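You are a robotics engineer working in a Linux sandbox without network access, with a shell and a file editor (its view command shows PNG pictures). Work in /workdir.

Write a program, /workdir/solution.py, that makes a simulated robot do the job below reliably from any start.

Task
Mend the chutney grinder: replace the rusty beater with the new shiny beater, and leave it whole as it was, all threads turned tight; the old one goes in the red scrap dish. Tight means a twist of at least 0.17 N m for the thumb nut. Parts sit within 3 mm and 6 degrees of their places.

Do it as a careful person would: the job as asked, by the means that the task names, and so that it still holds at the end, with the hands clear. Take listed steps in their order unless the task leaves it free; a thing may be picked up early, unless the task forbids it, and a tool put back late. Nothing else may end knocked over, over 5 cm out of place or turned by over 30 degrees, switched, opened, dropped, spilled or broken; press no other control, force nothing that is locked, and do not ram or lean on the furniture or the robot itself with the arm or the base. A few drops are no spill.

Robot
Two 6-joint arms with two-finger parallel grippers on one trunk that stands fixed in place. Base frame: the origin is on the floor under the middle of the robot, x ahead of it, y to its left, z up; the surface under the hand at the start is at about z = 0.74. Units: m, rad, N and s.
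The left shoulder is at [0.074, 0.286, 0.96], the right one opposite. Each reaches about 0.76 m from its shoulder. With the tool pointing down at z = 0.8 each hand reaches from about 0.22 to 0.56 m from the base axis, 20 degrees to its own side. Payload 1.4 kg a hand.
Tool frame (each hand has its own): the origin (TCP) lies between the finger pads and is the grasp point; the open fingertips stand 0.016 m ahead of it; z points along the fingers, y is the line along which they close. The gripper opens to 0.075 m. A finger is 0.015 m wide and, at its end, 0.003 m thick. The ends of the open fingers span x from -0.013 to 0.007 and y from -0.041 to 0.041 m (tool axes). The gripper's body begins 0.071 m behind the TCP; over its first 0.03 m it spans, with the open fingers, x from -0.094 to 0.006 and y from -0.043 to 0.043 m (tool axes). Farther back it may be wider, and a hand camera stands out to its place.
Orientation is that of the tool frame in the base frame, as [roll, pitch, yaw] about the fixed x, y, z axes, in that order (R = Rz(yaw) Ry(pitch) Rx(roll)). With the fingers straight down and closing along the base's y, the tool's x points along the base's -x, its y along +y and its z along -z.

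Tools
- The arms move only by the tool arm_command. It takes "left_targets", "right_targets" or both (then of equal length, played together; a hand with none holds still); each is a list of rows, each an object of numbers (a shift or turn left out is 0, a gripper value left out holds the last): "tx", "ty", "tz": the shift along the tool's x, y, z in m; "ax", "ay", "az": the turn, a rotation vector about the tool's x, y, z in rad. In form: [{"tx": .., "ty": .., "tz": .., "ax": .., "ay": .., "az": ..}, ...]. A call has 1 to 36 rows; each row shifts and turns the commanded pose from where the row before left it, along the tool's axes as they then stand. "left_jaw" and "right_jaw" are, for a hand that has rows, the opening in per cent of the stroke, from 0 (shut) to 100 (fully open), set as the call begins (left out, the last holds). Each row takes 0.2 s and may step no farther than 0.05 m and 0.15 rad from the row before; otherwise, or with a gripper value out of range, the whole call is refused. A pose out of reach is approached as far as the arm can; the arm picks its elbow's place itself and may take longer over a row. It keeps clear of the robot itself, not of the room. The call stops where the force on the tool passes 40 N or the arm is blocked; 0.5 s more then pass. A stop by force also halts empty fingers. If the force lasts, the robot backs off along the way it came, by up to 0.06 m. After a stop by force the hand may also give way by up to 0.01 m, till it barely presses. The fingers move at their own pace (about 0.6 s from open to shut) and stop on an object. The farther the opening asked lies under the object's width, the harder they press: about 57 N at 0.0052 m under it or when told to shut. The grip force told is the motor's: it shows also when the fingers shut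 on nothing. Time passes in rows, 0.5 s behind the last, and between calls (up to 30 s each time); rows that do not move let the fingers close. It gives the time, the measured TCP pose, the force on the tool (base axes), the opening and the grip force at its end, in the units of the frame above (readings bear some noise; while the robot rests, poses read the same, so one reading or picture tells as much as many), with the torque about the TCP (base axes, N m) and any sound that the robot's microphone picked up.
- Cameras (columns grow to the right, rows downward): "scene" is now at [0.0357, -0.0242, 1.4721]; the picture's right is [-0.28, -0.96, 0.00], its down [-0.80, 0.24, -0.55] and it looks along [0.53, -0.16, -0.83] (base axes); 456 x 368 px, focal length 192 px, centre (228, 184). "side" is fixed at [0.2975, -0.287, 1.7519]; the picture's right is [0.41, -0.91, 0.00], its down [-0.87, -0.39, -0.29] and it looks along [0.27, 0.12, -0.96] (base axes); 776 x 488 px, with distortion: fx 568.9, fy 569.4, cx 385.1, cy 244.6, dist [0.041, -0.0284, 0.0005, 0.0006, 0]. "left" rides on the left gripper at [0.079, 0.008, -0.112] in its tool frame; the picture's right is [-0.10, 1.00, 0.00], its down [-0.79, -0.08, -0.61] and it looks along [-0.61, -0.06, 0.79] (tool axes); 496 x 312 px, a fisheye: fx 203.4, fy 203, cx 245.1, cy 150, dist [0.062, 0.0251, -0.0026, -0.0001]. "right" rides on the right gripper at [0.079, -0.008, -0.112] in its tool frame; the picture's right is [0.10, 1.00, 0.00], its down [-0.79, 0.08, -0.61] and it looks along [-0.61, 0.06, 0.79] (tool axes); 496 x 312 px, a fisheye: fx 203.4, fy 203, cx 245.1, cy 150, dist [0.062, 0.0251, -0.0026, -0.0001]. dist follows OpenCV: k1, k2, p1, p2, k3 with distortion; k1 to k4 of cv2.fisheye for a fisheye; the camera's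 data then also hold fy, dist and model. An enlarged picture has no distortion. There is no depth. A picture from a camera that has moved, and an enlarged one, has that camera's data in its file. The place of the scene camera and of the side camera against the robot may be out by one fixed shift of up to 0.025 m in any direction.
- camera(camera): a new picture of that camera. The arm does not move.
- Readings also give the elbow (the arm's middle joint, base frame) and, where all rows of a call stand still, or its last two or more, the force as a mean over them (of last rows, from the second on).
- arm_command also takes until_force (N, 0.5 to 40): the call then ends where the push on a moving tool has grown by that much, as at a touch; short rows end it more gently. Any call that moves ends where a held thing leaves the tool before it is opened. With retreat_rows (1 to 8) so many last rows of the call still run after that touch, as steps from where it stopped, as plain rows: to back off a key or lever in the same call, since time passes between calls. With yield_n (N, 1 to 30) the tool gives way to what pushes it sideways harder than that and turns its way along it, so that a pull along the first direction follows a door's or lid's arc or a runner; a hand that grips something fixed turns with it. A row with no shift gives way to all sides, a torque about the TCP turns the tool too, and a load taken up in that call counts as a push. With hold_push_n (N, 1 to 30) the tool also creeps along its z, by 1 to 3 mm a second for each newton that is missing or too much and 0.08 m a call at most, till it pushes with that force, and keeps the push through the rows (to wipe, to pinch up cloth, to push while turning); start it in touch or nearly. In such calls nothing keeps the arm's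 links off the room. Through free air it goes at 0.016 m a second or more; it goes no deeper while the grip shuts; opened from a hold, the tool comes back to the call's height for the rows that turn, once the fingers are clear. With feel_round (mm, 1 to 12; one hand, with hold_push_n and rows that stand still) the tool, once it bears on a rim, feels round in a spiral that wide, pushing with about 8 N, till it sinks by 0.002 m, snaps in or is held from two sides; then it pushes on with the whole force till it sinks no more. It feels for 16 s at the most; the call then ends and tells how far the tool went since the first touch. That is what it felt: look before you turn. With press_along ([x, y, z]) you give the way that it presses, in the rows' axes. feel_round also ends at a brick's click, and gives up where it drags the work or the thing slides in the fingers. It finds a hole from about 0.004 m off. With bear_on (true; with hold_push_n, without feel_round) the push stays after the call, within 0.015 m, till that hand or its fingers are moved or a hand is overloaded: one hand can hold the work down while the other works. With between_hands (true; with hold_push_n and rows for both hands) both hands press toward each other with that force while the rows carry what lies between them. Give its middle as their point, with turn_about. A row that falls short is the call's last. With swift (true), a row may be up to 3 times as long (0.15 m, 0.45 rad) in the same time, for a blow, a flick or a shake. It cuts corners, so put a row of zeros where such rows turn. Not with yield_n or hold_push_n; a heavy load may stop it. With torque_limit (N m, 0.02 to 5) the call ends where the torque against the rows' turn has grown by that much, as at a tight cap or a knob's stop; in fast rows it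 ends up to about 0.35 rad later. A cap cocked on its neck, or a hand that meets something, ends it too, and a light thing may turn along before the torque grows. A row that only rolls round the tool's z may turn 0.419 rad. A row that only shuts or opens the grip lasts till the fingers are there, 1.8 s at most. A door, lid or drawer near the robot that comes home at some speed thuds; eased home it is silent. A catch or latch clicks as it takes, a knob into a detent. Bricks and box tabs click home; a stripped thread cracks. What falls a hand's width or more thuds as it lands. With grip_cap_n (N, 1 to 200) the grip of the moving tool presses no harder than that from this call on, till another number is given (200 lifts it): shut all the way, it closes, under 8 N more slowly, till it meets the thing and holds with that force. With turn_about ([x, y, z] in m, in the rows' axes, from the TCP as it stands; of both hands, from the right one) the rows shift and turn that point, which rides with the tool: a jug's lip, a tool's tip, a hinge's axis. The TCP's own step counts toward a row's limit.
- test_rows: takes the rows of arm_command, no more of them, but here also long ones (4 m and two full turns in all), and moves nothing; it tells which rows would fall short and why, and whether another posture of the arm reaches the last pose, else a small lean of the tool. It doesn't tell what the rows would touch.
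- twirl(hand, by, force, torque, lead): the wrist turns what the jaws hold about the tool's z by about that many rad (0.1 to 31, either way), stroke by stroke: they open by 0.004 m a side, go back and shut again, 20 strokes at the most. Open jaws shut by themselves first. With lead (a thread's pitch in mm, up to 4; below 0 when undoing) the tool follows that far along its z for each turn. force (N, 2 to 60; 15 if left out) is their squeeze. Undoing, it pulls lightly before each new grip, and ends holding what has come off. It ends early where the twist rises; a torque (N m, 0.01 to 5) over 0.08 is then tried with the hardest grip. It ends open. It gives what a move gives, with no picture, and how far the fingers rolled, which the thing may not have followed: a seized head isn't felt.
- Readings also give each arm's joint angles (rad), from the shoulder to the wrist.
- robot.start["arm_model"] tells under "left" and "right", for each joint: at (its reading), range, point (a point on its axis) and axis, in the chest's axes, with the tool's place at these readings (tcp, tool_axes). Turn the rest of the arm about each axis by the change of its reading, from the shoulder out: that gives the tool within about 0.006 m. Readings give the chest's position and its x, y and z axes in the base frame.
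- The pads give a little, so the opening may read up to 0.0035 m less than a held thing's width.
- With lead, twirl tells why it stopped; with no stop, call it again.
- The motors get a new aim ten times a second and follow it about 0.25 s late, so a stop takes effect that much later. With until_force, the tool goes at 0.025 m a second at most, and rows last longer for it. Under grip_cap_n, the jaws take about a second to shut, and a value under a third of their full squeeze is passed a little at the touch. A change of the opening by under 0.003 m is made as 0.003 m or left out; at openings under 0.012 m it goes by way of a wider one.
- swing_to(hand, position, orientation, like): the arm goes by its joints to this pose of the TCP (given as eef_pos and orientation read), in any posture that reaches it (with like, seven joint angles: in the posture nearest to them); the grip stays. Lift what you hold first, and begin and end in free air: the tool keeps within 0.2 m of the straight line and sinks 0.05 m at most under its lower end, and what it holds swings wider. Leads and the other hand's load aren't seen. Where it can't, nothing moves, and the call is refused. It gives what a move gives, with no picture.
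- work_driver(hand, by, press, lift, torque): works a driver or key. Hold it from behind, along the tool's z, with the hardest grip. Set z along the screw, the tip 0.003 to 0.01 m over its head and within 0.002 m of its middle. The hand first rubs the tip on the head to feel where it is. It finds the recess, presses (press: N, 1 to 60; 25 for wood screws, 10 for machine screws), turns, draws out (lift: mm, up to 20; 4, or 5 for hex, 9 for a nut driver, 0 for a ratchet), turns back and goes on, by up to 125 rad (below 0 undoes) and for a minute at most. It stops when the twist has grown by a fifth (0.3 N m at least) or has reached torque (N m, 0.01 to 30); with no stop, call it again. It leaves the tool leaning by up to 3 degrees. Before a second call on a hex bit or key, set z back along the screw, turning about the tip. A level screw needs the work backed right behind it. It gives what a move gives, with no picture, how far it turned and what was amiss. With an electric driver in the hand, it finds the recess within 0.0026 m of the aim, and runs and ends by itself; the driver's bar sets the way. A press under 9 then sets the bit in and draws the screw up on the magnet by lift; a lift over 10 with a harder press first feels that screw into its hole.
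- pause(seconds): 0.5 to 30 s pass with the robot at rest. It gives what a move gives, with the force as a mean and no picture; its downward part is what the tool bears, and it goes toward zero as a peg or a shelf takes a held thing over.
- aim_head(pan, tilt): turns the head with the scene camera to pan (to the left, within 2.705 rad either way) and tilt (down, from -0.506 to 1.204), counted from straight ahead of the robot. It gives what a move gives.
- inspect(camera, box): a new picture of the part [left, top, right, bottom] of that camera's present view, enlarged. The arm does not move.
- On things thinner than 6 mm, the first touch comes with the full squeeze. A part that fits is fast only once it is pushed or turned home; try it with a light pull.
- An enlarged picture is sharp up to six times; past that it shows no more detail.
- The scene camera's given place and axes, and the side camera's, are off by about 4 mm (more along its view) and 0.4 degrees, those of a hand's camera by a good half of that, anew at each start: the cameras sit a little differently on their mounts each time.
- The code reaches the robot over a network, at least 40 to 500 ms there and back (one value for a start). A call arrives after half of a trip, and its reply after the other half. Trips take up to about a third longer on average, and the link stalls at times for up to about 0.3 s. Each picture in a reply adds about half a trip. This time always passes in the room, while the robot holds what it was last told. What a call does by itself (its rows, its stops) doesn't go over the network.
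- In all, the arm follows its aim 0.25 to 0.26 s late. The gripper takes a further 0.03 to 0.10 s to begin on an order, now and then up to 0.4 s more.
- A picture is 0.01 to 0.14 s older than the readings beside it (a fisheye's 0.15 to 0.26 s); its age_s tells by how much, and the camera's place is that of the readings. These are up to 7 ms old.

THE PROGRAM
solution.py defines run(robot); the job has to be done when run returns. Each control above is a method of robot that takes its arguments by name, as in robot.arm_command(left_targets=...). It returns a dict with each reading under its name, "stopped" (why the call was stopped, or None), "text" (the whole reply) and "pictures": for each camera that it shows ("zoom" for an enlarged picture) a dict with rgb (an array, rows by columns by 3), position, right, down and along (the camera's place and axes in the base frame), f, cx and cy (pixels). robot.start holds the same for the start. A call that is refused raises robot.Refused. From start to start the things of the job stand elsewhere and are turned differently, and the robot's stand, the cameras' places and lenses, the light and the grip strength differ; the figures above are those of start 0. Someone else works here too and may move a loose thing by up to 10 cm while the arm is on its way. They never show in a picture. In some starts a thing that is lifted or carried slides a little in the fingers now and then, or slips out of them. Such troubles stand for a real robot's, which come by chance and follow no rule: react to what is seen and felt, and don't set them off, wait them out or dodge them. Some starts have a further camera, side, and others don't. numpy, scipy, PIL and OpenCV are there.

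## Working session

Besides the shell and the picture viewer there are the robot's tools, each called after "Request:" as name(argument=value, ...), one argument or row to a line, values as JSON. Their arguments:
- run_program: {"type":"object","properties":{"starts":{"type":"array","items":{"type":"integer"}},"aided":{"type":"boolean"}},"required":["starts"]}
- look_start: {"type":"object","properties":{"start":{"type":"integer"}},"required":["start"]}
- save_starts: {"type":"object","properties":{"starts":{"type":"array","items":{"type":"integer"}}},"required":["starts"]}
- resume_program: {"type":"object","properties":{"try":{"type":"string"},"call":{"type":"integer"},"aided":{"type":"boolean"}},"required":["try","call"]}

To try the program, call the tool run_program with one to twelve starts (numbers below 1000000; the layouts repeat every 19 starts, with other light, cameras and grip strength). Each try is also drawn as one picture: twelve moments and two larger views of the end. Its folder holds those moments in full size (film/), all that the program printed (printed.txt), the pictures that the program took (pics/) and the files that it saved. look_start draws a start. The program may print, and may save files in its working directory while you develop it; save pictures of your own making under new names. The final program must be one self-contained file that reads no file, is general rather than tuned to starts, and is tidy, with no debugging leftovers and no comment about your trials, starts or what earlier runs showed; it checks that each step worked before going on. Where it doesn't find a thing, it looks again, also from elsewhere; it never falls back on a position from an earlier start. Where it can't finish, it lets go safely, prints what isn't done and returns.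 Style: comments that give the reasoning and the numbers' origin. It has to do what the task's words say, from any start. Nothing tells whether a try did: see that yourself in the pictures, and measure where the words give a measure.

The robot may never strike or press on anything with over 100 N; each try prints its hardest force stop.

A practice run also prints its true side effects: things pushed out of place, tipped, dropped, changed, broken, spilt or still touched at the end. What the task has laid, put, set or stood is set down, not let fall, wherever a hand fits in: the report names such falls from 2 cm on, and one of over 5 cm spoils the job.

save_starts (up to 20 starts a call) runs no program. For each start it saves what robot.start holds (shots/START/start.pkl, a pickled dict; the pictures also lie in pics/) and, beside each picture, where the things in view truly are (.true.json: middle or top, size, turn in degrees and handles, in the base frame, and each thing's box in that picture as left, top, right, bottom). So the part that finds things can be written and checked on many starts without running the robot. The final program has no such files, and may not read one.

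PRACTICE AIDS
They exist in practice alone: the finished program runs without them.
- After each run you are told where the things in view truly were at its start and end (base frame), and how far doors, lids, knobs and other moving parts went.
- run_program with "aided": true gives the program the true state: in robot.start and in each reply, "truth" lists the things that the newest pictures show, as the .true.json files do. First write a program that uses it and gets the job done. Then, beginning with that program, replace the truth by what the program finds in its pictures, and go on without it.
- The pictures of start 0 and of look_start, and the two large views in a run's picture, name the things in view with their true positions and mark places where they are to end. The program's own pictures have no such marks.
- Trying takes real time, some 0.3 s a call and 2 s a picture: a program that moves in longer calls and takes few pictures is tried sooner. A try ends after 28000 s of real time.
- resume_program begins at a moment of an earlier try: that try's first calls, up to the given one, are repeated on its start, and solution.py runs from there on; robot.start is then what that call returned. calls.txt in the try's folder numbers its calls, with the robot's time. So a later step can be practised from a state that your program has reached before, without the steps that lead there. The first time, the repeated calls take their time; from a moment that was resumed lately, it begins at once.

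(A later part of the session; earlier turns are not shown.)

```bash
cd /workdir && ls -la src dev && wc -l src/*.py
```

```text
dev:
total 168
drwxr-xr-x 3 agent agent  4096 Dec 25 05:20 .
drwxr-xr-x 8 agent agent  4096 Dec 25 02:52 ..
drwxr-xr-x 2 agent agent  4096 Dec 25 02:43 __pycache__
-rw-r--r-- 1 agent agent  5213 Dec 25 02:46 base.py
-rwxr-xr-x 1 agent agent   186 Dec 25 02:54 build.sh
-rw-r--r-- 1 agent agent   799 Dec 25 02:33 cam.py
-rw-r--r-- 1 agent agent  3224 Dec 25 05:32 devlib.py
-rw-r--r-- 1 agent agent  1028 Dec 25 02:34 e1.py
-rw-r--r-- 1 agent agent   466 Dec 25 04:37 e10.py
-rw-r--r-- 1 agent agent   635 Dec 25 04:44 e11.py
-rw-r--r-- 1 agent agent  1851 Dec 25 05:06 e12.py
-rw-r--r-- 1 agent agent   476 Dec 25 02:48 e2.py
-rw-r--r-- 1 agent agent   963 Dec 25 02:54 e3.py
-rw-r--r-- 1 agent agent  1008 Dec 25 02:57 e4.py
-rw-r--r-- 1 agent agent   987 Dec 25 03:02 e5.py
-rw-r--r-- 1 agent agent   687 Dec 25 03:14 e6.py
-rw-r--r-- 1 agent agent  2035 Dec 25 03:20 e7.py
-rw-r--r-- 1 agent agent  1632 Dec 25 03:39 e8.py
-rw-r--r-- 1 agent agent   980 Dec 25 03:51 e9.py
-rw-r--r-- 1 agent agent  1302 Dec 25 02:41 fit.py
-rw-r--r-- 1 agent agent  1448 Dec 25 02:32 kin.py
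-rw-r--r-- 1 agent agent   209 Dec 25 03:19 lay.py
-rw-r--r-- 1 agent agent 46863 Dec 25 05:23 lib.py
-rw-r--r-- 1 agent agent   703 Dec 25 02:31 mont.py
-rwxr-xr-x 1 agent agent   230 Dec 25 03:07 o.sh
-rw-r--r-- 1 agent agent  2975 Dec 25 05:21 ov.py
-rw-r--r-- 1 agent agent  5041 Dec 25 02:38 sfm.py
-rw-r--r-- 1 agent agent  1642 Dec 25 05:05 top.py
-rw-r--r-- 1 agent agent   441 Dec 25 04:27 vm.py

src:
total 60
drwxr-xr-x 2 agent agent  4096 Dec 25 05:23 .
drwxr-xr-x 8 agent agent  4096 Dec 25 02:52 ..
-rw-r--r-- 1 agent agent  6647 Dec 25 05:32 p1_geom.py
-rw-r--r-- 1 agent agent  9712 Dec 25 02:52 p2_calib.py
-rw-r--r-- 1 agent agent 10608 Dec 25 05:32 p3_arm.py
-rw-r--r-- 1 agent agent 11294 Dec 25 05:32 p4_sight.py
-rw-r--r-- 1 agent agent  3165 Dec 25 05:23 p5_shapes.py
-rw-r--r-- 1 agent agent  2598 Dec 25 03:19 p7_moves.py
  180 src/p1_geom.py
  190 src/p2_calib.py
  228 src/p3_arm.py
  210 src/p4_sight.py
   69 src/p5_shapes.py
   46 src/p7_moves.py
  923 total
```

```bash
cd /workdir && cat src/p1_geom.py src/p2_calib.py
```

```text
import cv2
import numpy as np
from scipy import ndimage
from scipy.linalg import block_diag
from scipy.optimize import least_squares
from scipy.spatial.transform import Rotation

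UP = np.array([0.0, 0.0, 1.0])
SIDE = {"left": 1, "right": -1}
TABLE_Z = 0.74


class Failed(Exception):
    """A step could not be done; the text says which."""


# ---------------------------------------------------------------- geometry

def turn(vector):
    return Rotation.from_rotvec(vector).as_matrix()


def turn_of(matrix):
    return Rotation.from_matrix(matrix).as_rotvec()


def rot_x(a):
    c, s = np.cos(a), np.sin(a)
    return np.array([[1, 0, 0], [0, c, -s], [0, s, c]])


def rot_y(a):
    c, s = np.cos(a), np.sin(a)
    return np.array([[c, 0, s], [0, 1, 0], [-s, 0, c]])


def rot_z(a):
    c, s = np.cos(a), np.sin(a)
    return np.array([[c, -s, 0], [s, c, 0], [0, 0, 1]])


def wrap(a, period=2 * np.pi):
    return (a + period / 2) % period - period / 2


def heading(a):
    return np.array([np.cos(a), np.sin(a), 0.0])


def at_height(p, z):
    return np.array([p[0], p[1], z])


def flat_distance(p, q):
    return float(np.hypot(p[0] - q[0], p[1] - q[1]))


HANGING = np.diag([-1.0, 1.0, -1.0])


def down(yaw, lean=0.0):
    """Fingers down, the hand's camera looking along `yaw`; `lean` swings the fingertips that way."""
    return rot_z(yaw) @ rot_y(-lean) @ HANGING


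def yaw_of(R):
    """The yaw of down() that has the same closing line as R."""
    return np.arctan2(-R[0, 1], R[1, 1])


# Link lengths and joint ranges are those of robot.start["arm_model"], with the joints set straight.
UPPER_ARM, FOREARM, WRIST = 0.264, np.array([0.245, 0.0, 0.06]), np.array([0.0, 0.0, -0.074])
WRIST_TO_TCP = np.array([0.0439, 0.0, 0.1663])
JOINT_LOW = np.array([-2.58, -1.53, 0.035, -1.536, 0.035, -2.059])
JOINT_HIGH = np.array([3.01, 2.059, 3.05, 1.536, 3.10, 2.059])


def shoulder(hand):
    return np.array([0.06, 0.3 * SIDE[hand], 0.96])


def forward(hand, q):
    """Tool pose at the six joint angles q."""
    s = SIDE[hand]
    R = rot_z(-s * q[0])
    p = shoulder(hand) + 0.02 * R[:, 0]
    R = R @ rot_y(q[1])
    p = p + UPPER_ARM * R[:, 2]
    R = R @ rot_y(q[2] - np.pi / 2)
    p = p + R @ FOREARM
    R = R @ rot_y(q[3] - np.pi / 2)
    p = p + R @ WRIST
    R = R @ rot_x(s * (q[4] - np.pi / 2)) @ rot_z(s * q[5]) @ HANGING
    return p + R @ WRIST_TO_TCP, R


def inverse(hand, p, R):
    """Joint angles (elbow up) for a tool pose, or None if the arm is too short."""
    s = SIDE[hand]
    wrist = p - R @ WRIST_TO_TCP - shoulder(hand)
    swing = np.arctan2(wrist[1], wrist[0])
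    M = rot_z(-swing) @ R @ HANGING
    pitch = np.arctan2(M[0, 2], M[2, 2])
    side = -np.arcsin(np.clip(M[1, 2], -1, 1))
    roll = np.arctan2(M[1, 0], M[1, 1])
    end = rot_z(-swing) @ wrist - [0.02, 0, 0] - rot_y(pitch) @ WRIST
    span = np.hypot(end[0], end[2])
    cosine = (UPPER_ARM ** 2 + span ** 2 - FOREARM @ FOREARM) / (2 * UPPER_ARM * span)
    if abs(cosine) > 1:
        return None
    upper = np.arctan2(end[0], end[2]) - np.arccos(cosine)
    fore = end - UPPER_ARM * np.array([np.sin(upper), 0, np.cos(upper)])
    fore = np.arctan2(FOREARM[2], FOREARM[0]) - np.arctan2(fore[2], fore[0])
    return np.array([-s * swing, upper, fore - upper + np.pi / 2, pitch - fore + np.pi / 2,
                     np.pi / 2 + s * side, s * roll])


# ---------------------------------------------------------------- pictures

class View:
    """A picture with its lens and its camera's pose (the columns of R: right, down, along)."""

    def __init__(self, picture):
        self.rgb = np.ascontiguousarray(picture["rgb"])
        self.f = np.array([picture["f"], picture.get("fy", picture["f"])], float)
        self.c = np.array([picture["cx"], picture["cy"]], float)
        self.k = np.array(picture["dist"], float) if picture.get("model") == "fisheye" else None
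        u, _, v = np.linalg.svd(np.array([picture[a] for a in ("right", "down", "along")], float).T)
        self.p, self.R = np.array(picture["position"], float), u @ v
        self.size = np.array(self.rgb.shape[1::-1])
        self.fields = {}    # edge fields, by their blur

    def project(self, points):
        """Picture coordinates, counted from the corner of the first pixel."""
        x = (np.asarray(points, float) - self.p) @ self.R
        if self.k is None:
            return self.c + self.f * x[..., :2] / np.maximum(x[..., 2:], 1e-6)
        r = np.maximum(np.hypot(x[..., 0], x[..., 1]), 1e-9)
        angle = np.minimum(np.arctan2(r, x[..., 2]), 1.6)
        angle = angle * np.polyval([*self.k[::-1], 1], angle ** 2)
        return self.c + self.f * x[..., :2] * (angle / r)[..., None]

    def bearings(self, pixels):
        """Unit rays in the camera's own axes."""
        x = (np.asarray(pixels, float) - self.c) / self.f
        r = np.maximum(np.hypot(x[..., 0], x[..., 1]), 1e-9)
        if self.k is None:
            angle = np.arctan(r)
        else:
            angle = r.copy()
            for _ in range(8):
                slope = np.polyval([*(self.k * [3, 5, 7, 9])[::-1], 1], angle ** 2)
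                angle = angle - (angle * np.polyval([*self.k[::-1], 1], angle ** 2) - r) / slope
        return np.concatenate([x * (np.sin(angle) / r)[..., None], np.cos(angle)[..., None]], -1)

    def on_level(self, pixels, z):
        """Where the rays through these pixels meet the level z."""
        rays = self.bearings(pixels) @ self.R.T
        return self.p + rays * ((z - self.p[2]) / rays[..., 2])[..., None]

    def shows(self, points, pixels):
        """Which of the points, projected to these pixels, are in the picture and not behind the hand."""
        sight = points - self.p
        shown = np.all((pixels > 3) & (pixels < self.size - 3), axis=-1)
        shown &= sight @ self.R[:, 2] > 0.45 * np.linalg.norm(sight, axis=-1)     # the fisheye's circle
        p, R = self.tool
        for solid in self.covers:
            shown[shown] = ~blocked((self.p - p) @ R, (points[shown] - p) @ R, solid)
        return shown

    def sample(self, image, pixels):
        """Values of an image of this view's size at picture coordinates (any array shape)."""
        flat = (pixels.reshape(-1, 2) - 0.5).astype(np.float32)
        padded = np.zeros((len(flat) // 1000 * 1000 + 1000, 2), np.float32)     # remap wants short rows
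        padded[:len(flat)] = flat
        values = cv2.remap(image, padded.reshape(-1, 1000, 2), None, cv2.INTER_LINEAR,
                           borderMode=cv2.BORDER_REPLICATE)
        return values.reshape(len(padded), -1)[:len(flat)].reshape(pixels.shape[:-1] + image.shape[2:])


# ---------------------------------------------------------------- the arm's own errors

class ArmErrors:
    """What lies between the motors' readings and the true hand.

    The readings are out by a constant angle at each joint, which tilts the hand by several
    degrees, and the camera sits a little off its stated mount. Both show in how the room moves
    through the hand's pictures, so they are fitted to corner points seen from a dozen poses.
    """

    def __init__(self, hand, tool, view):
        self.hand = hand
        p, R = tool
        self.mount = (R.T @ (view.p - p), R.T @ view.R)
        self.x = np.zeros(12)       # six joint offsets, the camera's shift, the camera's turn
        self.shift = np.zeros(3)    # brings the fitted frame back onto the base frame

    def joints_of(self, view):
        R = view.R @ self.mount[1].T
        return inverse(self.hand, view.p - R @ self.mount[0], R)

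    def camera_in_tool(self, x=None):
        x = self.x if x is None else x
        return self.mount[0] + x[6:9], turn(x[9:12]) @ self.mount[1]

    def camera(self, q, x):
        p, R = forward(self.hand, q + x[:6])
        place, axes = self.camera_in_tool(x)
        return p + R @ place + self.shift, R @ axes

    def tool(self, q):
        p, R = forward(self.hand, q + self.x[:6])
        return p + self.shift, R

    def joints_for(self, p, R):
        q = inverse(self.hand, p - self.shift, R)
        return None if q is None else q - self.x[:6]

    def place(self, view):
        """Puts a view of this hand's camera where the camera truly was."""
        if not hasattr(view, "q"):
            view.q = self.joints_of(view)
        view.p, view.R = self.camera(view.q, self.x)
        view.tool = self.tool(view.q)
        return view

    # Expected sizes: the first joint's offset only turns the whole frame and is left alone; the
    # camera's mount is good to about 2.5 mm and 0.25 degrees; the gears' play is near 0.12 degrees.
    SPREAD = np.array([1e-5, 0.015, 0.015, 0.1, 0.1, 0.1] + [0.0025] * 3 + [0.004] * 3)
    PLAY = 0.002

    def fit(self, views):
        """Fits the errors; returns the number of sightings that agree with the fit."""
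        for view in views:
            self.place(view)
        points = [corner_points(view) for view in views]
        pairs = match_points(points)
        if len(pairs) < 200:
            return 0
        rays = np.concatenate([view.bearings(p[0]) for view, p in zip(views, points)])
        owner = np.concatenate([np.full(len(p[0]), i) for i, p in enumerate(points)])
        pairs = pairs[self._fit_pairs(views, rays, owner, pairs)]
        used, track = link_tracks(pairs, owner)
        if len(used) < 200:
            return 0
        agreeing = self._adjust(views, rays[used], owner[used], track)
        # The errors are smallest at the fingertips in the middle of the work space, so the fitted
        # frame is moved to agree with the readings there.
        q = inverse(self.hand, np.array([0.38, 0.15 * SIDE[self.hand], 0.87]), down(-0.4 * SIDE[self.hand]))
        self.shift = forward(self.hand, q)[0] - forward(self.hand, q + self.x[:6])[0]
        for view in views:
            self.place(view)
        return agreeing

    def _fit_pairs(self, views, rays, owner, pairs):
        """First fit: two rays to one point lie in one plane with the line between the cameras."""
        i, j = owner[pairs[:, 0]], owner[pairs[:, 1]]

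        def misfit(offsets):
            poses = [self.camera(view.q, np.r_[0, offsets, np.zeros(6)]) for view in views]
            places, axes = np.array([p for p, _ in poses]), np.array([R for _, R in poses])
            d = np.einsum("nij,nj->ni", axes[owner], rays)
            line = places[j] - places[i]
            line /= np.linalg.norm(line, axis=1, keepdims=True) + 1e-9
            return np.einsum("ni,ni->n", np.cross(d[pairs[:, 0]], d[pairs[:, 1]]), line)

        offsets = np.zeros(5)
        for scale in (0.04, 0.012, 0.004):
            offsets = least_squares(lambda o: np.r_[misfit(o), 0.02 * o / self.SPREAD[1:6]], offsets,
                                    loss="cauchy", f_scale=scale, x_scale=0.01, max_nfev=15).x
        self.x = np.r_[0, offsets, np.zeros(6)]
        return np.abs(misfit(offsets)) < 0.012

    def _adjust(self, views, rays, owner, track):
        """Bundle adjustment of the errors, each picture's play and the points (Gauss-Newton)."""
        n, m = len(views), track.max() + 1
        spread = np.r_[self.SPREAD, np.full(6 * n, self.PLAY)]
        x = np.r_[self.x, np.zeros(6 * n)]
        points = None
        for scale in (0.01, 0.007, 0.005, 0.003, 0.002, 0.002, 0.0015, 0.0015, 0.0015, 0.0015):
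            places, axes, slopes = np.zeros((n, 3)), np.zeros((n, 3, 3)), np.zeros((n, 6, len(x)))
            for i, view in enumerate(views):
                q = view.q + x[12 + 6 * i:18 + 6 * i]
                places[i], axes[i] = self.camera(q, x[:12])
                for k in range(12):
                    p, R = self.camera(q, x[:12] + 1e-6 * np.eye(12)[k])
                    slopes[i, :, k] = np.r_[turn_of(R @ axes[i].T), p - places[i]] / 1e-6
                slopes[i, :, 12 + 6 * i:18 + 6 * i] = slopes[i, :, :6]
            d = np.einsum("nij,nj->ni", axes[owner], rays)
            if points is None:
                across = np.eye(3) - d[:, :, None] * d[:, None, :]
                sums = sum_by(track, np.einsum("nij,nj->ni", across, places[owner]), m)
                points = np.linalg.solve(sum_by(track, across, m) + 1e-9 * np.eye(3), sums[..., None])[..., 0]
            sight = points[track] - places[owner]
            length = np.linalg.norm(sight, axis=1)
            sight /= length[:, None]
            error = np.linalg.norm(sight - d, axis=1)
            weight = 1 / np.sqrt(1 + (error / scale) ** 2) / 0.0015 * (error < 6 * scale) * (length > 0.1)
            by_point = (np.eye(3) - sight[:, :, None] * sight[:, None, :]) / length[:, None, None]
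            by_pose = np.concatenate([np.cross(d[:, None, :], -np.eye(3)), -by_point], 2)
            by_x = by_pose @ slopes[owner] * weight[:, None, None]
            by_point *= weight[:, None, None]
            misfit = (sight - d) * weight[:, None]
            # The points are eliminated first (Schur complement), which leaves a small dense system.
            to_point = by_point.transpose(0, 2, 1)
            inverse_pp = np.linalg.inv(sum_by(track, to_point @ by_point, m) + 4 * np.eye(3))
            mixed = sum_by(track, to_point @ by_x, m)
            pull = sum_by(track, np.einsum("nij,nj->ni", to_point, misfit), m)
            flat, reduced = by_x.reshape(-1, len(x)), (inverse_pp @ mixed).reshape(-1, len(x))
            normal = flat.T @ flat - mixed.reshape(-1, len(x)).T @ reduced + np.diag(spread ** -2.0)
            step = -np.linalg.solve(normal, flat.T @ misfit.ravel() - reduced.T @ pull.ravel() + x / spread ** 2)
            x += step
            points -= np.einsum("nij,nj->ni", inverse_pp, pull + mixed @ step)
        self.x = x[:12]
        self.debug = dict(play=x[12:].reshape(n, 6), sd=np.sqrt(np.diag(np.linalg.inv(normal)))[:12], err=np.median(error), cnt=np.bincount(owner[error < 0.004], minlength=n), points=points)  # DEV
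        return int((error < 0.004).sum())


def sum_by(index, values, count):
    total = np.zeros((count,) + values.shape[1:])
    np.add.at(total, index, values)
    return total


def corner_points(view):
    grey = cv2.cvtColor(view.rgb, cv2.COLOR_RGB2GRAY)
    grey = np.clip(grey * (170 / max(np.percentile(grey, 90), 20)), 0, 255).astype(np.uint8)
    grey = cv2.resize(grey, None, fx=1.5, fy=1.5, interpolation=cv2.INTER_CUBIC)
    sift = cv2.SIFT_create(1500, contrastThreshold=0.015, enable_precise_upscale=True)
    keys, looks = sift.detectAndCompute(grey, None)
    if looks is None:
        return np.zeros((0, 2)), np.zeros((0, 128), np.float32)
    small = np.array([k.size < 14 for k in keys])       # large blobs are placed too vaguely
    pixels = (np.array([k.pt for k in keys]) + 0.5) / 1.5
    return pixels[small], np.sqrt(looks / (looks.sum(1, keepdims=True) + 1e-6))[small]


def match_points(points):
    """Pairs of point numbers (counted through all pictures) that look alike and like no other."""
    first = np.cumsum([0] + [len(p[0]) for p in points])
    pairs = [np.zeros((0, 2), int)]
    for i, (pixels_i, looks_i) in enumerate(points):
        for j, (pixels_j, looks_j) in enumerate(points[:i]):
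            if min(len(pixels_i), len(pixels_j)) < 10:
                continue
            likeness = looks_i @ looks_j.T
            a = np.arange(len(likeness))
            b = likeness.argmax(1)
            good = likeness.argmax(0)[b] == a
            best = likeness[a, b]
            likeness[a, b] = 0
            good &= 1 - best < 0.6 * (1 - likeness.max(1))
            good &= np.linalg.norm(pixels_i - pixels_j[b], axis=1) > 3      # the gripper rides along
            pairs.append(np.stack([first[i] + a[good], first[j] + b[good]], 1))
    return np.concatenate(pairs)


def link_tracks(pairs, owner):
    """Chains pairs into tracks of three or more sightings, at most one from each picture."""
    label = np.arange(len(owner))
    while np.any(label[pairs[:, 0]] != label[pairs[:, 1]]):
        low = label[pairs].min(1)
        np.minimum.at(label, pairs[:, 0], low)
        np.minimum.at(label, pairs[:, 1], low)
    size = np.bincount(label, minlength=len(owner))
    pictures = np.bincount(np.unique(np.stack([label, owner], 1), axis=0)[:, 0], minlength=len(owner))
    used = np.nonzero((size[label] >= 3) & (size[label] == pictures[label]))[0]
    return used, np.unique(label[used], return_inverse=True)[1]
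```

```bash
cd /workdir && cat src/p3_arm.py src/p7_moves.py dev/devlib.py dev/build.sh
```

```text
# ---------------------------------------------------------------- moving an arm

STILL = {"tx": 0.0}


def read_pose(reply, hand):
    return (np.array(reply[hand + "_eef_pos"], float),
            Rotation.from_euler("xyz", reply[hand + "_orientation"]).as_matrix())


def between(a, b, share):
    return a[0] + share * (b[0] - a[0]), a[1] @ turn(share * turn_of(a[1].T @ b[1]))


def pieces(a, b, step, angle):
    return int(max(1, np.ceil(np.linalg.norm(b[0] - a[0]) / step),
                   np.ceil(np.linalg.norm(turn_of(a[1].T @ b[1])) / angle)))


def rows_between(a, b):
    """Rows for arm_command from pose a to pose b, inside its limits of 0.05 m and 0.15 rad a row."""
    n = pieces(a, b, 0.048, 0.145)
    rows = []
    for i in range(n):
        (p0, R0), (p1, R1) = between(a, b, i / n), between(a, b, (i + 1) / n)
        values = np.r_[R0.T @ (p1 - p0), turn_of(R0.T @ R1)]
        rows.append(dict(zip(("tx", "ty", "tz", "ax", "ay", "az"), map(float, values))))
    return rows


class Arm:
    """One arm, driven in true coordinates. p and R are its aim; pose() tells where it has got to."""

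    def __init__(self, robot, hand):
        self.robot, self.hand, self.side = robot, hand, SIDE[hand]
        self.reply = robot.start
        self.lens = View(robot.start["pictures"][hand])
        self.errors = ArmErrors(hand, read_pose(robot.start, hand), self.lens)
        self.aim_here()

    # ------------------------------------------------------------ readings

    def pose(self):
        raw = read_pose(self.reply, self.hand)
        q = inverse(self.hand, *raw)
        if q is None:       # only noise can put a reading beyond the stretched arm
            q = self.joint_angles()
        return self.errors.tool(q)

    def joint_angles(self):
        """As read; the third of the seven is not a joint of this arm."""
        return np.array(self.reply[self.hand + "_joint angles"])[[0, 1, 3, 4, 5, 6]]

    def aim_here(self):
        """After a stop the hand's aim is where it stands; the robot is told so before the next move."""
        self.p, self.R = self.pose()
        self.unsure = True

    @property
    def width(self):
        return self.reply[self.hand + "_width"]

    @property
    def force(self):
        return np.array(self.reply.get(self.hand + "_mean force", self.reply[self.hand + "_ft_force"]))

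    @property
    def torque(self):
        return np.array(self.reply[self.hand + "_torque"])

    def margin(self, p, R):
        """How far the nearest joint stays from its stop at this pose (rad); negative if out of reach."""
        q = self.errors.joints_for(np.asarray(p, float), R)
        if q is None:
            return -1.0
        # The stops hold for the readings and for the true angles alike. The elbow is straight at
        # 0.24 rad; under 0.5 rad the arm wanders by centimetres and friction reads as a large force.
        both = np.array([q, q + self.errors.x[:6]])
        return float(min((both - JOINT_LOW).min(), (JOINT_HIGH - both).min(), both[:, 2].min() - 0.5))

    @property
    def heard(self):
        return " ".join(line for line in self.reply["text"].splitlines() if line.startswith("heard"))

    def azimuth(self, p):
        base = shoulder(self.hand)
        return np.arctan2(p[1] - base[1], p[0] - base[0])

    # ------------------------------------------------------------ motion

    def _send(self, rows, jaw=None, **options):
        if jaw is not None:
            options[self.hand + "_jaw"] = float(np.clip(jaw / 0.075 * 100, 0, 100))
        for first in range(0, len(rows), 36):
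            self.reply = self.robot.arm_command(**{self.hand + "_targets": rows[first:first + 36]}, **options)
            log_call(self, rows[first:first + 36], options)  # DEV
            if self.reply["stopped"] or "out of reach" in self.reply["text"]:
                self.aim_here()
                return False
        return True

    def _rows_through(self, joint_path):
        rows = []
        for q in joint_path:
            p, R = forward(self.hand, q)
            command = (p + self.trim, R)
            rows += rows_between(self.command, command)
            self.command = command
        return rows

    def _joints(self, p, R):
        q = self.errors.joints_for(p, R)
        if q is None or min((q - JOINT_LOW).min(), (JOINT_HIGH - q).min()) < -0.01:
            raise Failed(f"the {self.hand} hand can't reach {np.round(p, 3)}")
        return np.clip(q, JOINT_LOW + 0.002, JOINT_HIGH - 0.002)

    def line(self, start, goal, step=0.025, angle=0.12):
        """Poses along the straight way; the last joint's roll is spread evenly and never passes its stop."""
        joints = [self.errors.joints_for(*pose) for pose in (start, goal)]
        rolls = np.array([(self.joint_angles() if q is None else q)[5] * self.side for q in joints])
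        bare = [(p, R @ rot_z(roll)) for (p, R), roll in zip((start, goal), rolls)]
        n = max(pieces(start, goal, step, angle), int(abs(rolls[1] - rolls[0]) / 0.14))
        poses = [between(*bare, share) + (share,) for share in np.arange(1, n + 1) / n]
        return [(p, R @ rot_z(-np.interp(share, (0, 1), rolls))) for p, R, share in poses]

    def follow(self, poses, wait=0, rest=0, **options):
        """Moves the aim through the poses, between still rows; False if the call was stopped on the way."""
        if self.unsure:
            self.reset()
        if flat_distance(self.p, poses[-1][0]) > 0.01:
            self.trim = np.zeros(3)
        path = [self._joints(*pose) for pose in poses]
        self.p, self.R = poses[-1]
        return self._send([STILL] * wait + self._rows_through(path) + [STILL] * rest, **options)

    def move(self, p=None, R=None, step=0.025, angle=0.12, **options):
        goal = (self.p if p is None else np.array(p, float), self.R if R is None else R)
        return self.follow(self.line((self.p, self.R), goal, step, angle), **options)

    def swing(self, p, R, rest=0, **options):
        """Move by the joints, for free air: unlike a straight line, it can't run into a joint's stop."""
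        if self.unsure:
            self.reset()
        p = np.array(p, float)
        a, b = inverse(self.hand, *self.command), self._joints(p, R)
        if a is None:
            a = self.joint_angles()
        n = max(pieces((self.p, self.R), (p, R), 0.03, 0.13), int(np.abs(b - a).max() / 0.13) + 1)
        self.p, self.R, self.trim = p, R, np.zeros(3)
        return self._send(self._rows_through([a + (b - a) * (i + 1) / n for i in range(n)]) + [STILL] * rest,
                          **options)

    def reset(self):
        """Gives the robot the aim afresh, as a pose: rows only add to an aim that it keeps to itself."""
        q = self.errors.joints_for(self.p, self.R)
        self.command = forward(self.hand, np.clip(self.joint_angles() if q is None else q, JOINT_LOW, JOINT_HIGH))
        self.trim, self.unsure = np.zeros(3), False
        try:
            self.reply = self.robot.swing_to(
                hand=self.hand, position=self.command[0].tolist(), like=self.reply[self.hand + "_joint angles"],
                orientation=Rotation.from_matrix(self.command[1]).as_euler("xyz").tolist())
        except self.robot.Refused as refusal:
            dbg("   refused", refusal)  # DEV
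            self.command = read_pose(self.reply, self.hand)
        log_call(self, [1], {"swing": 1})  # DEV

    def settle(self, within=0.0006, tries=4, upright=True):
        """Friction leaves the hand up to 3 mm off its aim; in free air, nudges it the rest of the way."""
        for _ in range(tries):
            miss = (self.p - self.pose()[0]) * [1, 1, upright]
            if np.linalg.norm(miss) < within:
                return
            self.trim = np.clip(self.trim + 0.75 * miss, -0.005, 0.005)
            if not self.move(rest=1):
                return

    def grip(self, opening, **options):
        self._send([STILL] * 3, jaw=opening, **options)
        return self.width

    # ------------------------------------------------------------ looking

    def covers(self):
        """The solids, in the tool's axes, that hide part of the camera's view."""
        return gripper_solids(self.width)

    def look(self, at=None, radius=0.0):
        """A picture from the hand's camera: the whole view, or enlarged round a point."""
        if at is None:
            reply = self.robot.camera(camera=self.hand)
        else:
            (p, R), (place, axes) = self.pose(), self.errors.camera_in_tool()
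            self.lens.p, self.lens.R = p + R @ place, R @ axes
            # A box under 84 px would be enlarged more than the six times that are sharp.
            half = np.clip(radius * self.lens.f[0] / np.linalg.norm(at - self.lens.p), 42, 150)
            middle = np.clip(self.lens.project(at), half, self.lens.size - half)
            box = [int(v) for v in np.r_[middle - half, middle + half]]
            reply = self.robot.inspect(camera=self.hand, box=box)
        view = self.errors.place(View(reply["pictures"][self.hand if at is None else "zoom"]))
        view.covers = self.covers()
        log_view(self, view, reply.get("truth"))  # DEV
        return view

    # Poses for fitting the arm's errors: distance and bearing (toward the robot's middle) from the
    # arm's base, height, and the hand's yaw (from that bearing), lean and sideways tilt. Between them
    # they turn every joint well; all keep 0.06 m over the jar's lid and look at the table.
    SURVEY = [(0.24, 0.05, 0.99, 0.0, 0.0, 0.0), (0.40, 0.05, 0.97, -0.5, 0.35, 0.0),
              (0.44, 0.15, 0.96, 0.5, 0.3, -0.3), (0.38, 0.10, 0.96, 1.4, 0.0, -0.2),
              (0.22, 0.30, 0.96, 0.9, -0.2, 0.0), (0.25, 0.70, 0.97, 0.1, 0.0, 0.35),
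              (0.38, 0.75, 0.96, 0.4, 0.15, 0.0), (0.42, 0.60, 0.96, -0.5, 0.3, 0.3),
              (0.38, 0.65, 0.96, -1.5, 0.0, 0.2), (0.24, 0.75, 0.96, -1.1, -0.25, 0.0),
              (0.30, 0.40, 1.02, -0.4, 0.3, -0.35), (0.33, 0.35, 0.96, 0.0, 0.0, 0.0)]

    def survey(self):
        """Pictures of the table from all the survey poses."""
        views = []
        for distance, bearing, z, yaw, lean, tilt in self.SURVEY:
            bearing *= -self.side
            p = at_height(shoulder(self.hand) + distance * heading(bearing), z)
            R = down(bearing - self.side * yaw, lean) @ rot_x(self.side * tilt)
            if self.margin(p, R) > 0 and self.swing(p, R, rest=2):
                views.append(self.look())
        return views

    def park(self):
        self.swing(np.array([0.27, 0.31 * self.side, 1.0]), down(0.0))


# ---------------------------------------------------------------- ways to take hold of the jar

class JarGrip:
    """A hold on the jar: by the lid's fin, or by the outer bar of the handle."""

    def __init__(self, arm, on_handle, flip, lean):
        self.arm, self.on_handle, self.flip, self.lean = arm, on_handle, flip, lean

    def pose(self, centre, yaw):
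        # The fin stands from z 0.862 to 0.884; the handle's bar is 0.105 m from the axis.
        p = at_height(centre + 0.105 * heading(yaw), 0.822) if self.on_handle else at_height(centre, 0.882)
        return p, down(yaw + self.flip, self.lean)

    def margin(self, centre, yaw, back=0.0):
        p, R = self.pose(centre, yaw)
        return self.arm.margin(p - back * R[:, 2], R)


def plan_jar_moves(arms, start, goal):
    """Slides the jar from pose to pose (centre, yaw) in as few holds as the joints allow.

    Returns a list of (grip, centre, yaw). The jar keeps to the straight line; how far it has
    turned at each change of hold is searched on a grid.
    """
    grips = [JarGrip(arm, False, flip, lean) for arm in arms for flip in (0, np.pi)
             for lean in (0.0, 0.25, -0.25, 0.5, -0.5)]
    grips += [JarGrip(arm, True, np.pi, lean) for arm in arms for lean in (0.75, 1.05)]
    nodes = np.array([(i, j) for i in range(7) for j in range(13)])
    poses = [(start[0] + (goal[0] - start[0]) * i / 6, start[1] + (goal[1] - start[1]) * j / 12) for i, j in nodes]
    held = np.array([[grip.margin(*pose) for pose in poses] for grip in grips])
    clear = np.array([[grip.margin(*pose, back=0.03) for pose in poses] for grip in grips])
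    line = np.rint(nodes[:, None, None] + (nodes[None, :, None] - nodes[:, None, None])
                   * np.linspace(0, 1, 13)[:, None]).astype(int) @ [13, 1]
    room = np.minimum(held[:, line].min(-1), np.minimum(clear[:, :, None], clear[:, None, :]))
    # More than 0.15 rad of room gains nothing; beyond that an upright hand on the fin is surest.
    room = np.minimum(room, 0.15) - np.array([0.02 * abs(g.lean) + 0.02 * g.on_handle for g in grips])[:, None, None]
    choice, room = room.argmax(0), room.max(0)
    best, routes = room[0], [[0, n] for n in range(len(nodes))]
    for wanted in (0.05, 0.03, 0.0):
        if best[-1] > wanted:
            return [(grips[choice[a, b]], *poses[b]) for a, b in zip(routes[-1], routes[-1][1:])]
        through = np.minimum(best[:, None], room)
        best, routes = through.max(0), [routes[m] + [n] for n, m in enumerate(through.argmax(0))]
    raise Failed("the jar stands where no hand can take hold of it")


import os, sys, pickle, time
np.set_printoptions(precision=4, suppress=True, linewidth=220)
_OUT = open('out.txt', 'w', buffering=1) if os.path.exists('.link') else sys.stdout
_NCALL = [0]
def dbg(*a):
    print(*a, file=_OUT)
def log_call(arm, rows, options):
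    r = arm.reply; h = arm.hand; p, R = arm.pose()
    if rows:
        with open('cmds.pkl', 'ab') as f: pickle.dump((r['t'], h, None if r['stopped'] else (arm.command, arm.p, arm.R, arm.trim)), f)
    extra = [l for l in r['text'].split('\n') if not l.startswith(('left_', 'right_', 'chest', 'head', 't:')) and 'joints allow' not in l and 'stops so far' not in l]
    dbg('  .', h[0], 't%.1f' % r['t'], 'n%d' % len(rows), {k.replace(h + '_', ''): (round(v, 2) if isinstance(v, float) else v) for k, v in options.items()} or '', p, 'e', ((p - arm.p) * 1000).round(1), np.degrees(turn_of(R @ arm.R.T)).round(1), 'F', arm.force.round(1), 'T', arm.torque, 'w', arm.width, 'g', r[h + '_grip_force'], extra or '')
_NV = [0]
TRUTH = {}
def log_view(arm, view, T=None):
    _NV[0] += 1
    os.makedirs('views', exist_ok=True)
    view.num = _NV[0]; view.hand = arm.hand; view.width = arm.width; view.truth = {t['name']: t for t in T or []}; TRUTH.update(view.truth)
    pickle.dump(view.__dict__, open('views/%03d.pkl' % _NV[0], 'wb'))
    dbg('  view', _NV[0], arm.hand[0])
def load_view(f):
    v = View.__new__(View); v.__dict__.update(pickle.load(open(f, 'rb'))); v.fields = {}; v.covers = v.__dict__.get('covers') or gripper_solids(v.width); return v
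def survey_views(n, hand, run='008'):
    out = []
    for d in pickle.load(open('/workdir/runs/%s_start%d/cal.pkl' % (run, n), 'rb'))[hand]['V']:
        v = View.__new__(View); v.__dict__.update(d); v.covers = gripper_solids(0.075); v.fields = {}; out.append(v)
    return out
def truth(robot, names=None, cam='side'):
    r = robot.camera(camera=cam)
    T = {t['name']: t for t in r.get('truth', [])}
    if names:
        dbg('    truth', *[(n, T[n].get('centre'), T[n].get('yaw'), T[n].get('tilt')) for n in names if n in T])
    return T
def cached_arms(robot, f):
    D = pickle.load(open(f, 'rb')); A = {}
    for h in SIDE:
        a = A[h] = Arm.__new__(Arm); a.robot, a.hand, a.side, a.reply = robot, h, SIDE[h], robot.start
        a.errors = ArmErrors.__new__(ArmErrors); a.errors.__dict__.update(D[h]['E']); a.aim_here(); a.lens = View(pickle.load(open('/workdir/shots/0/start.pkl', 'rb'))['pictures'][h])
    return A
def resume_arms(robot, cal, run):
    A = cached_arms(robot, cal)
    if os.path.exists('/workdir/runs/%s/cmds.pkl' % run):
      with open('/workdir/runs/%s/cmds.pkl' % run, 'rb') as f, open('cmds.pkl', 'ab') as g:
        while True:
            try: e = pickle.load(f)
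            except EOFError: break
            if e[0] > robot.start['t'] + 0.05: break
            pickle.dump(e, g); a = A[e[1]]
            if e[2]: a.command, a.p, a.R, a.trim = (e[2] + (np.zeros(3),))[:4]
            else: a.aim_here()
    return A['left'], A['right']
def tr(robot, *names, cam='right'):
    T = truth(robot, None, cam)
    dbg('   T', *['%s %s y%d t%d;' % (n.split()[-1], T[n]['centre'], T[n]['yaw'], T[n]['tilt']) if n in T else n + ' unseen' for n in names], '| hand')
    return T
#!/bin/bash
# build.sh [extra files]: library parts + dev helpers + extra
cd /workdir; cat src/p[0-9]*.py dev/devlib.py "$@" > solution.py; cat src/p[0-9]*.py dev/devlib.py > dev/lib.py
```

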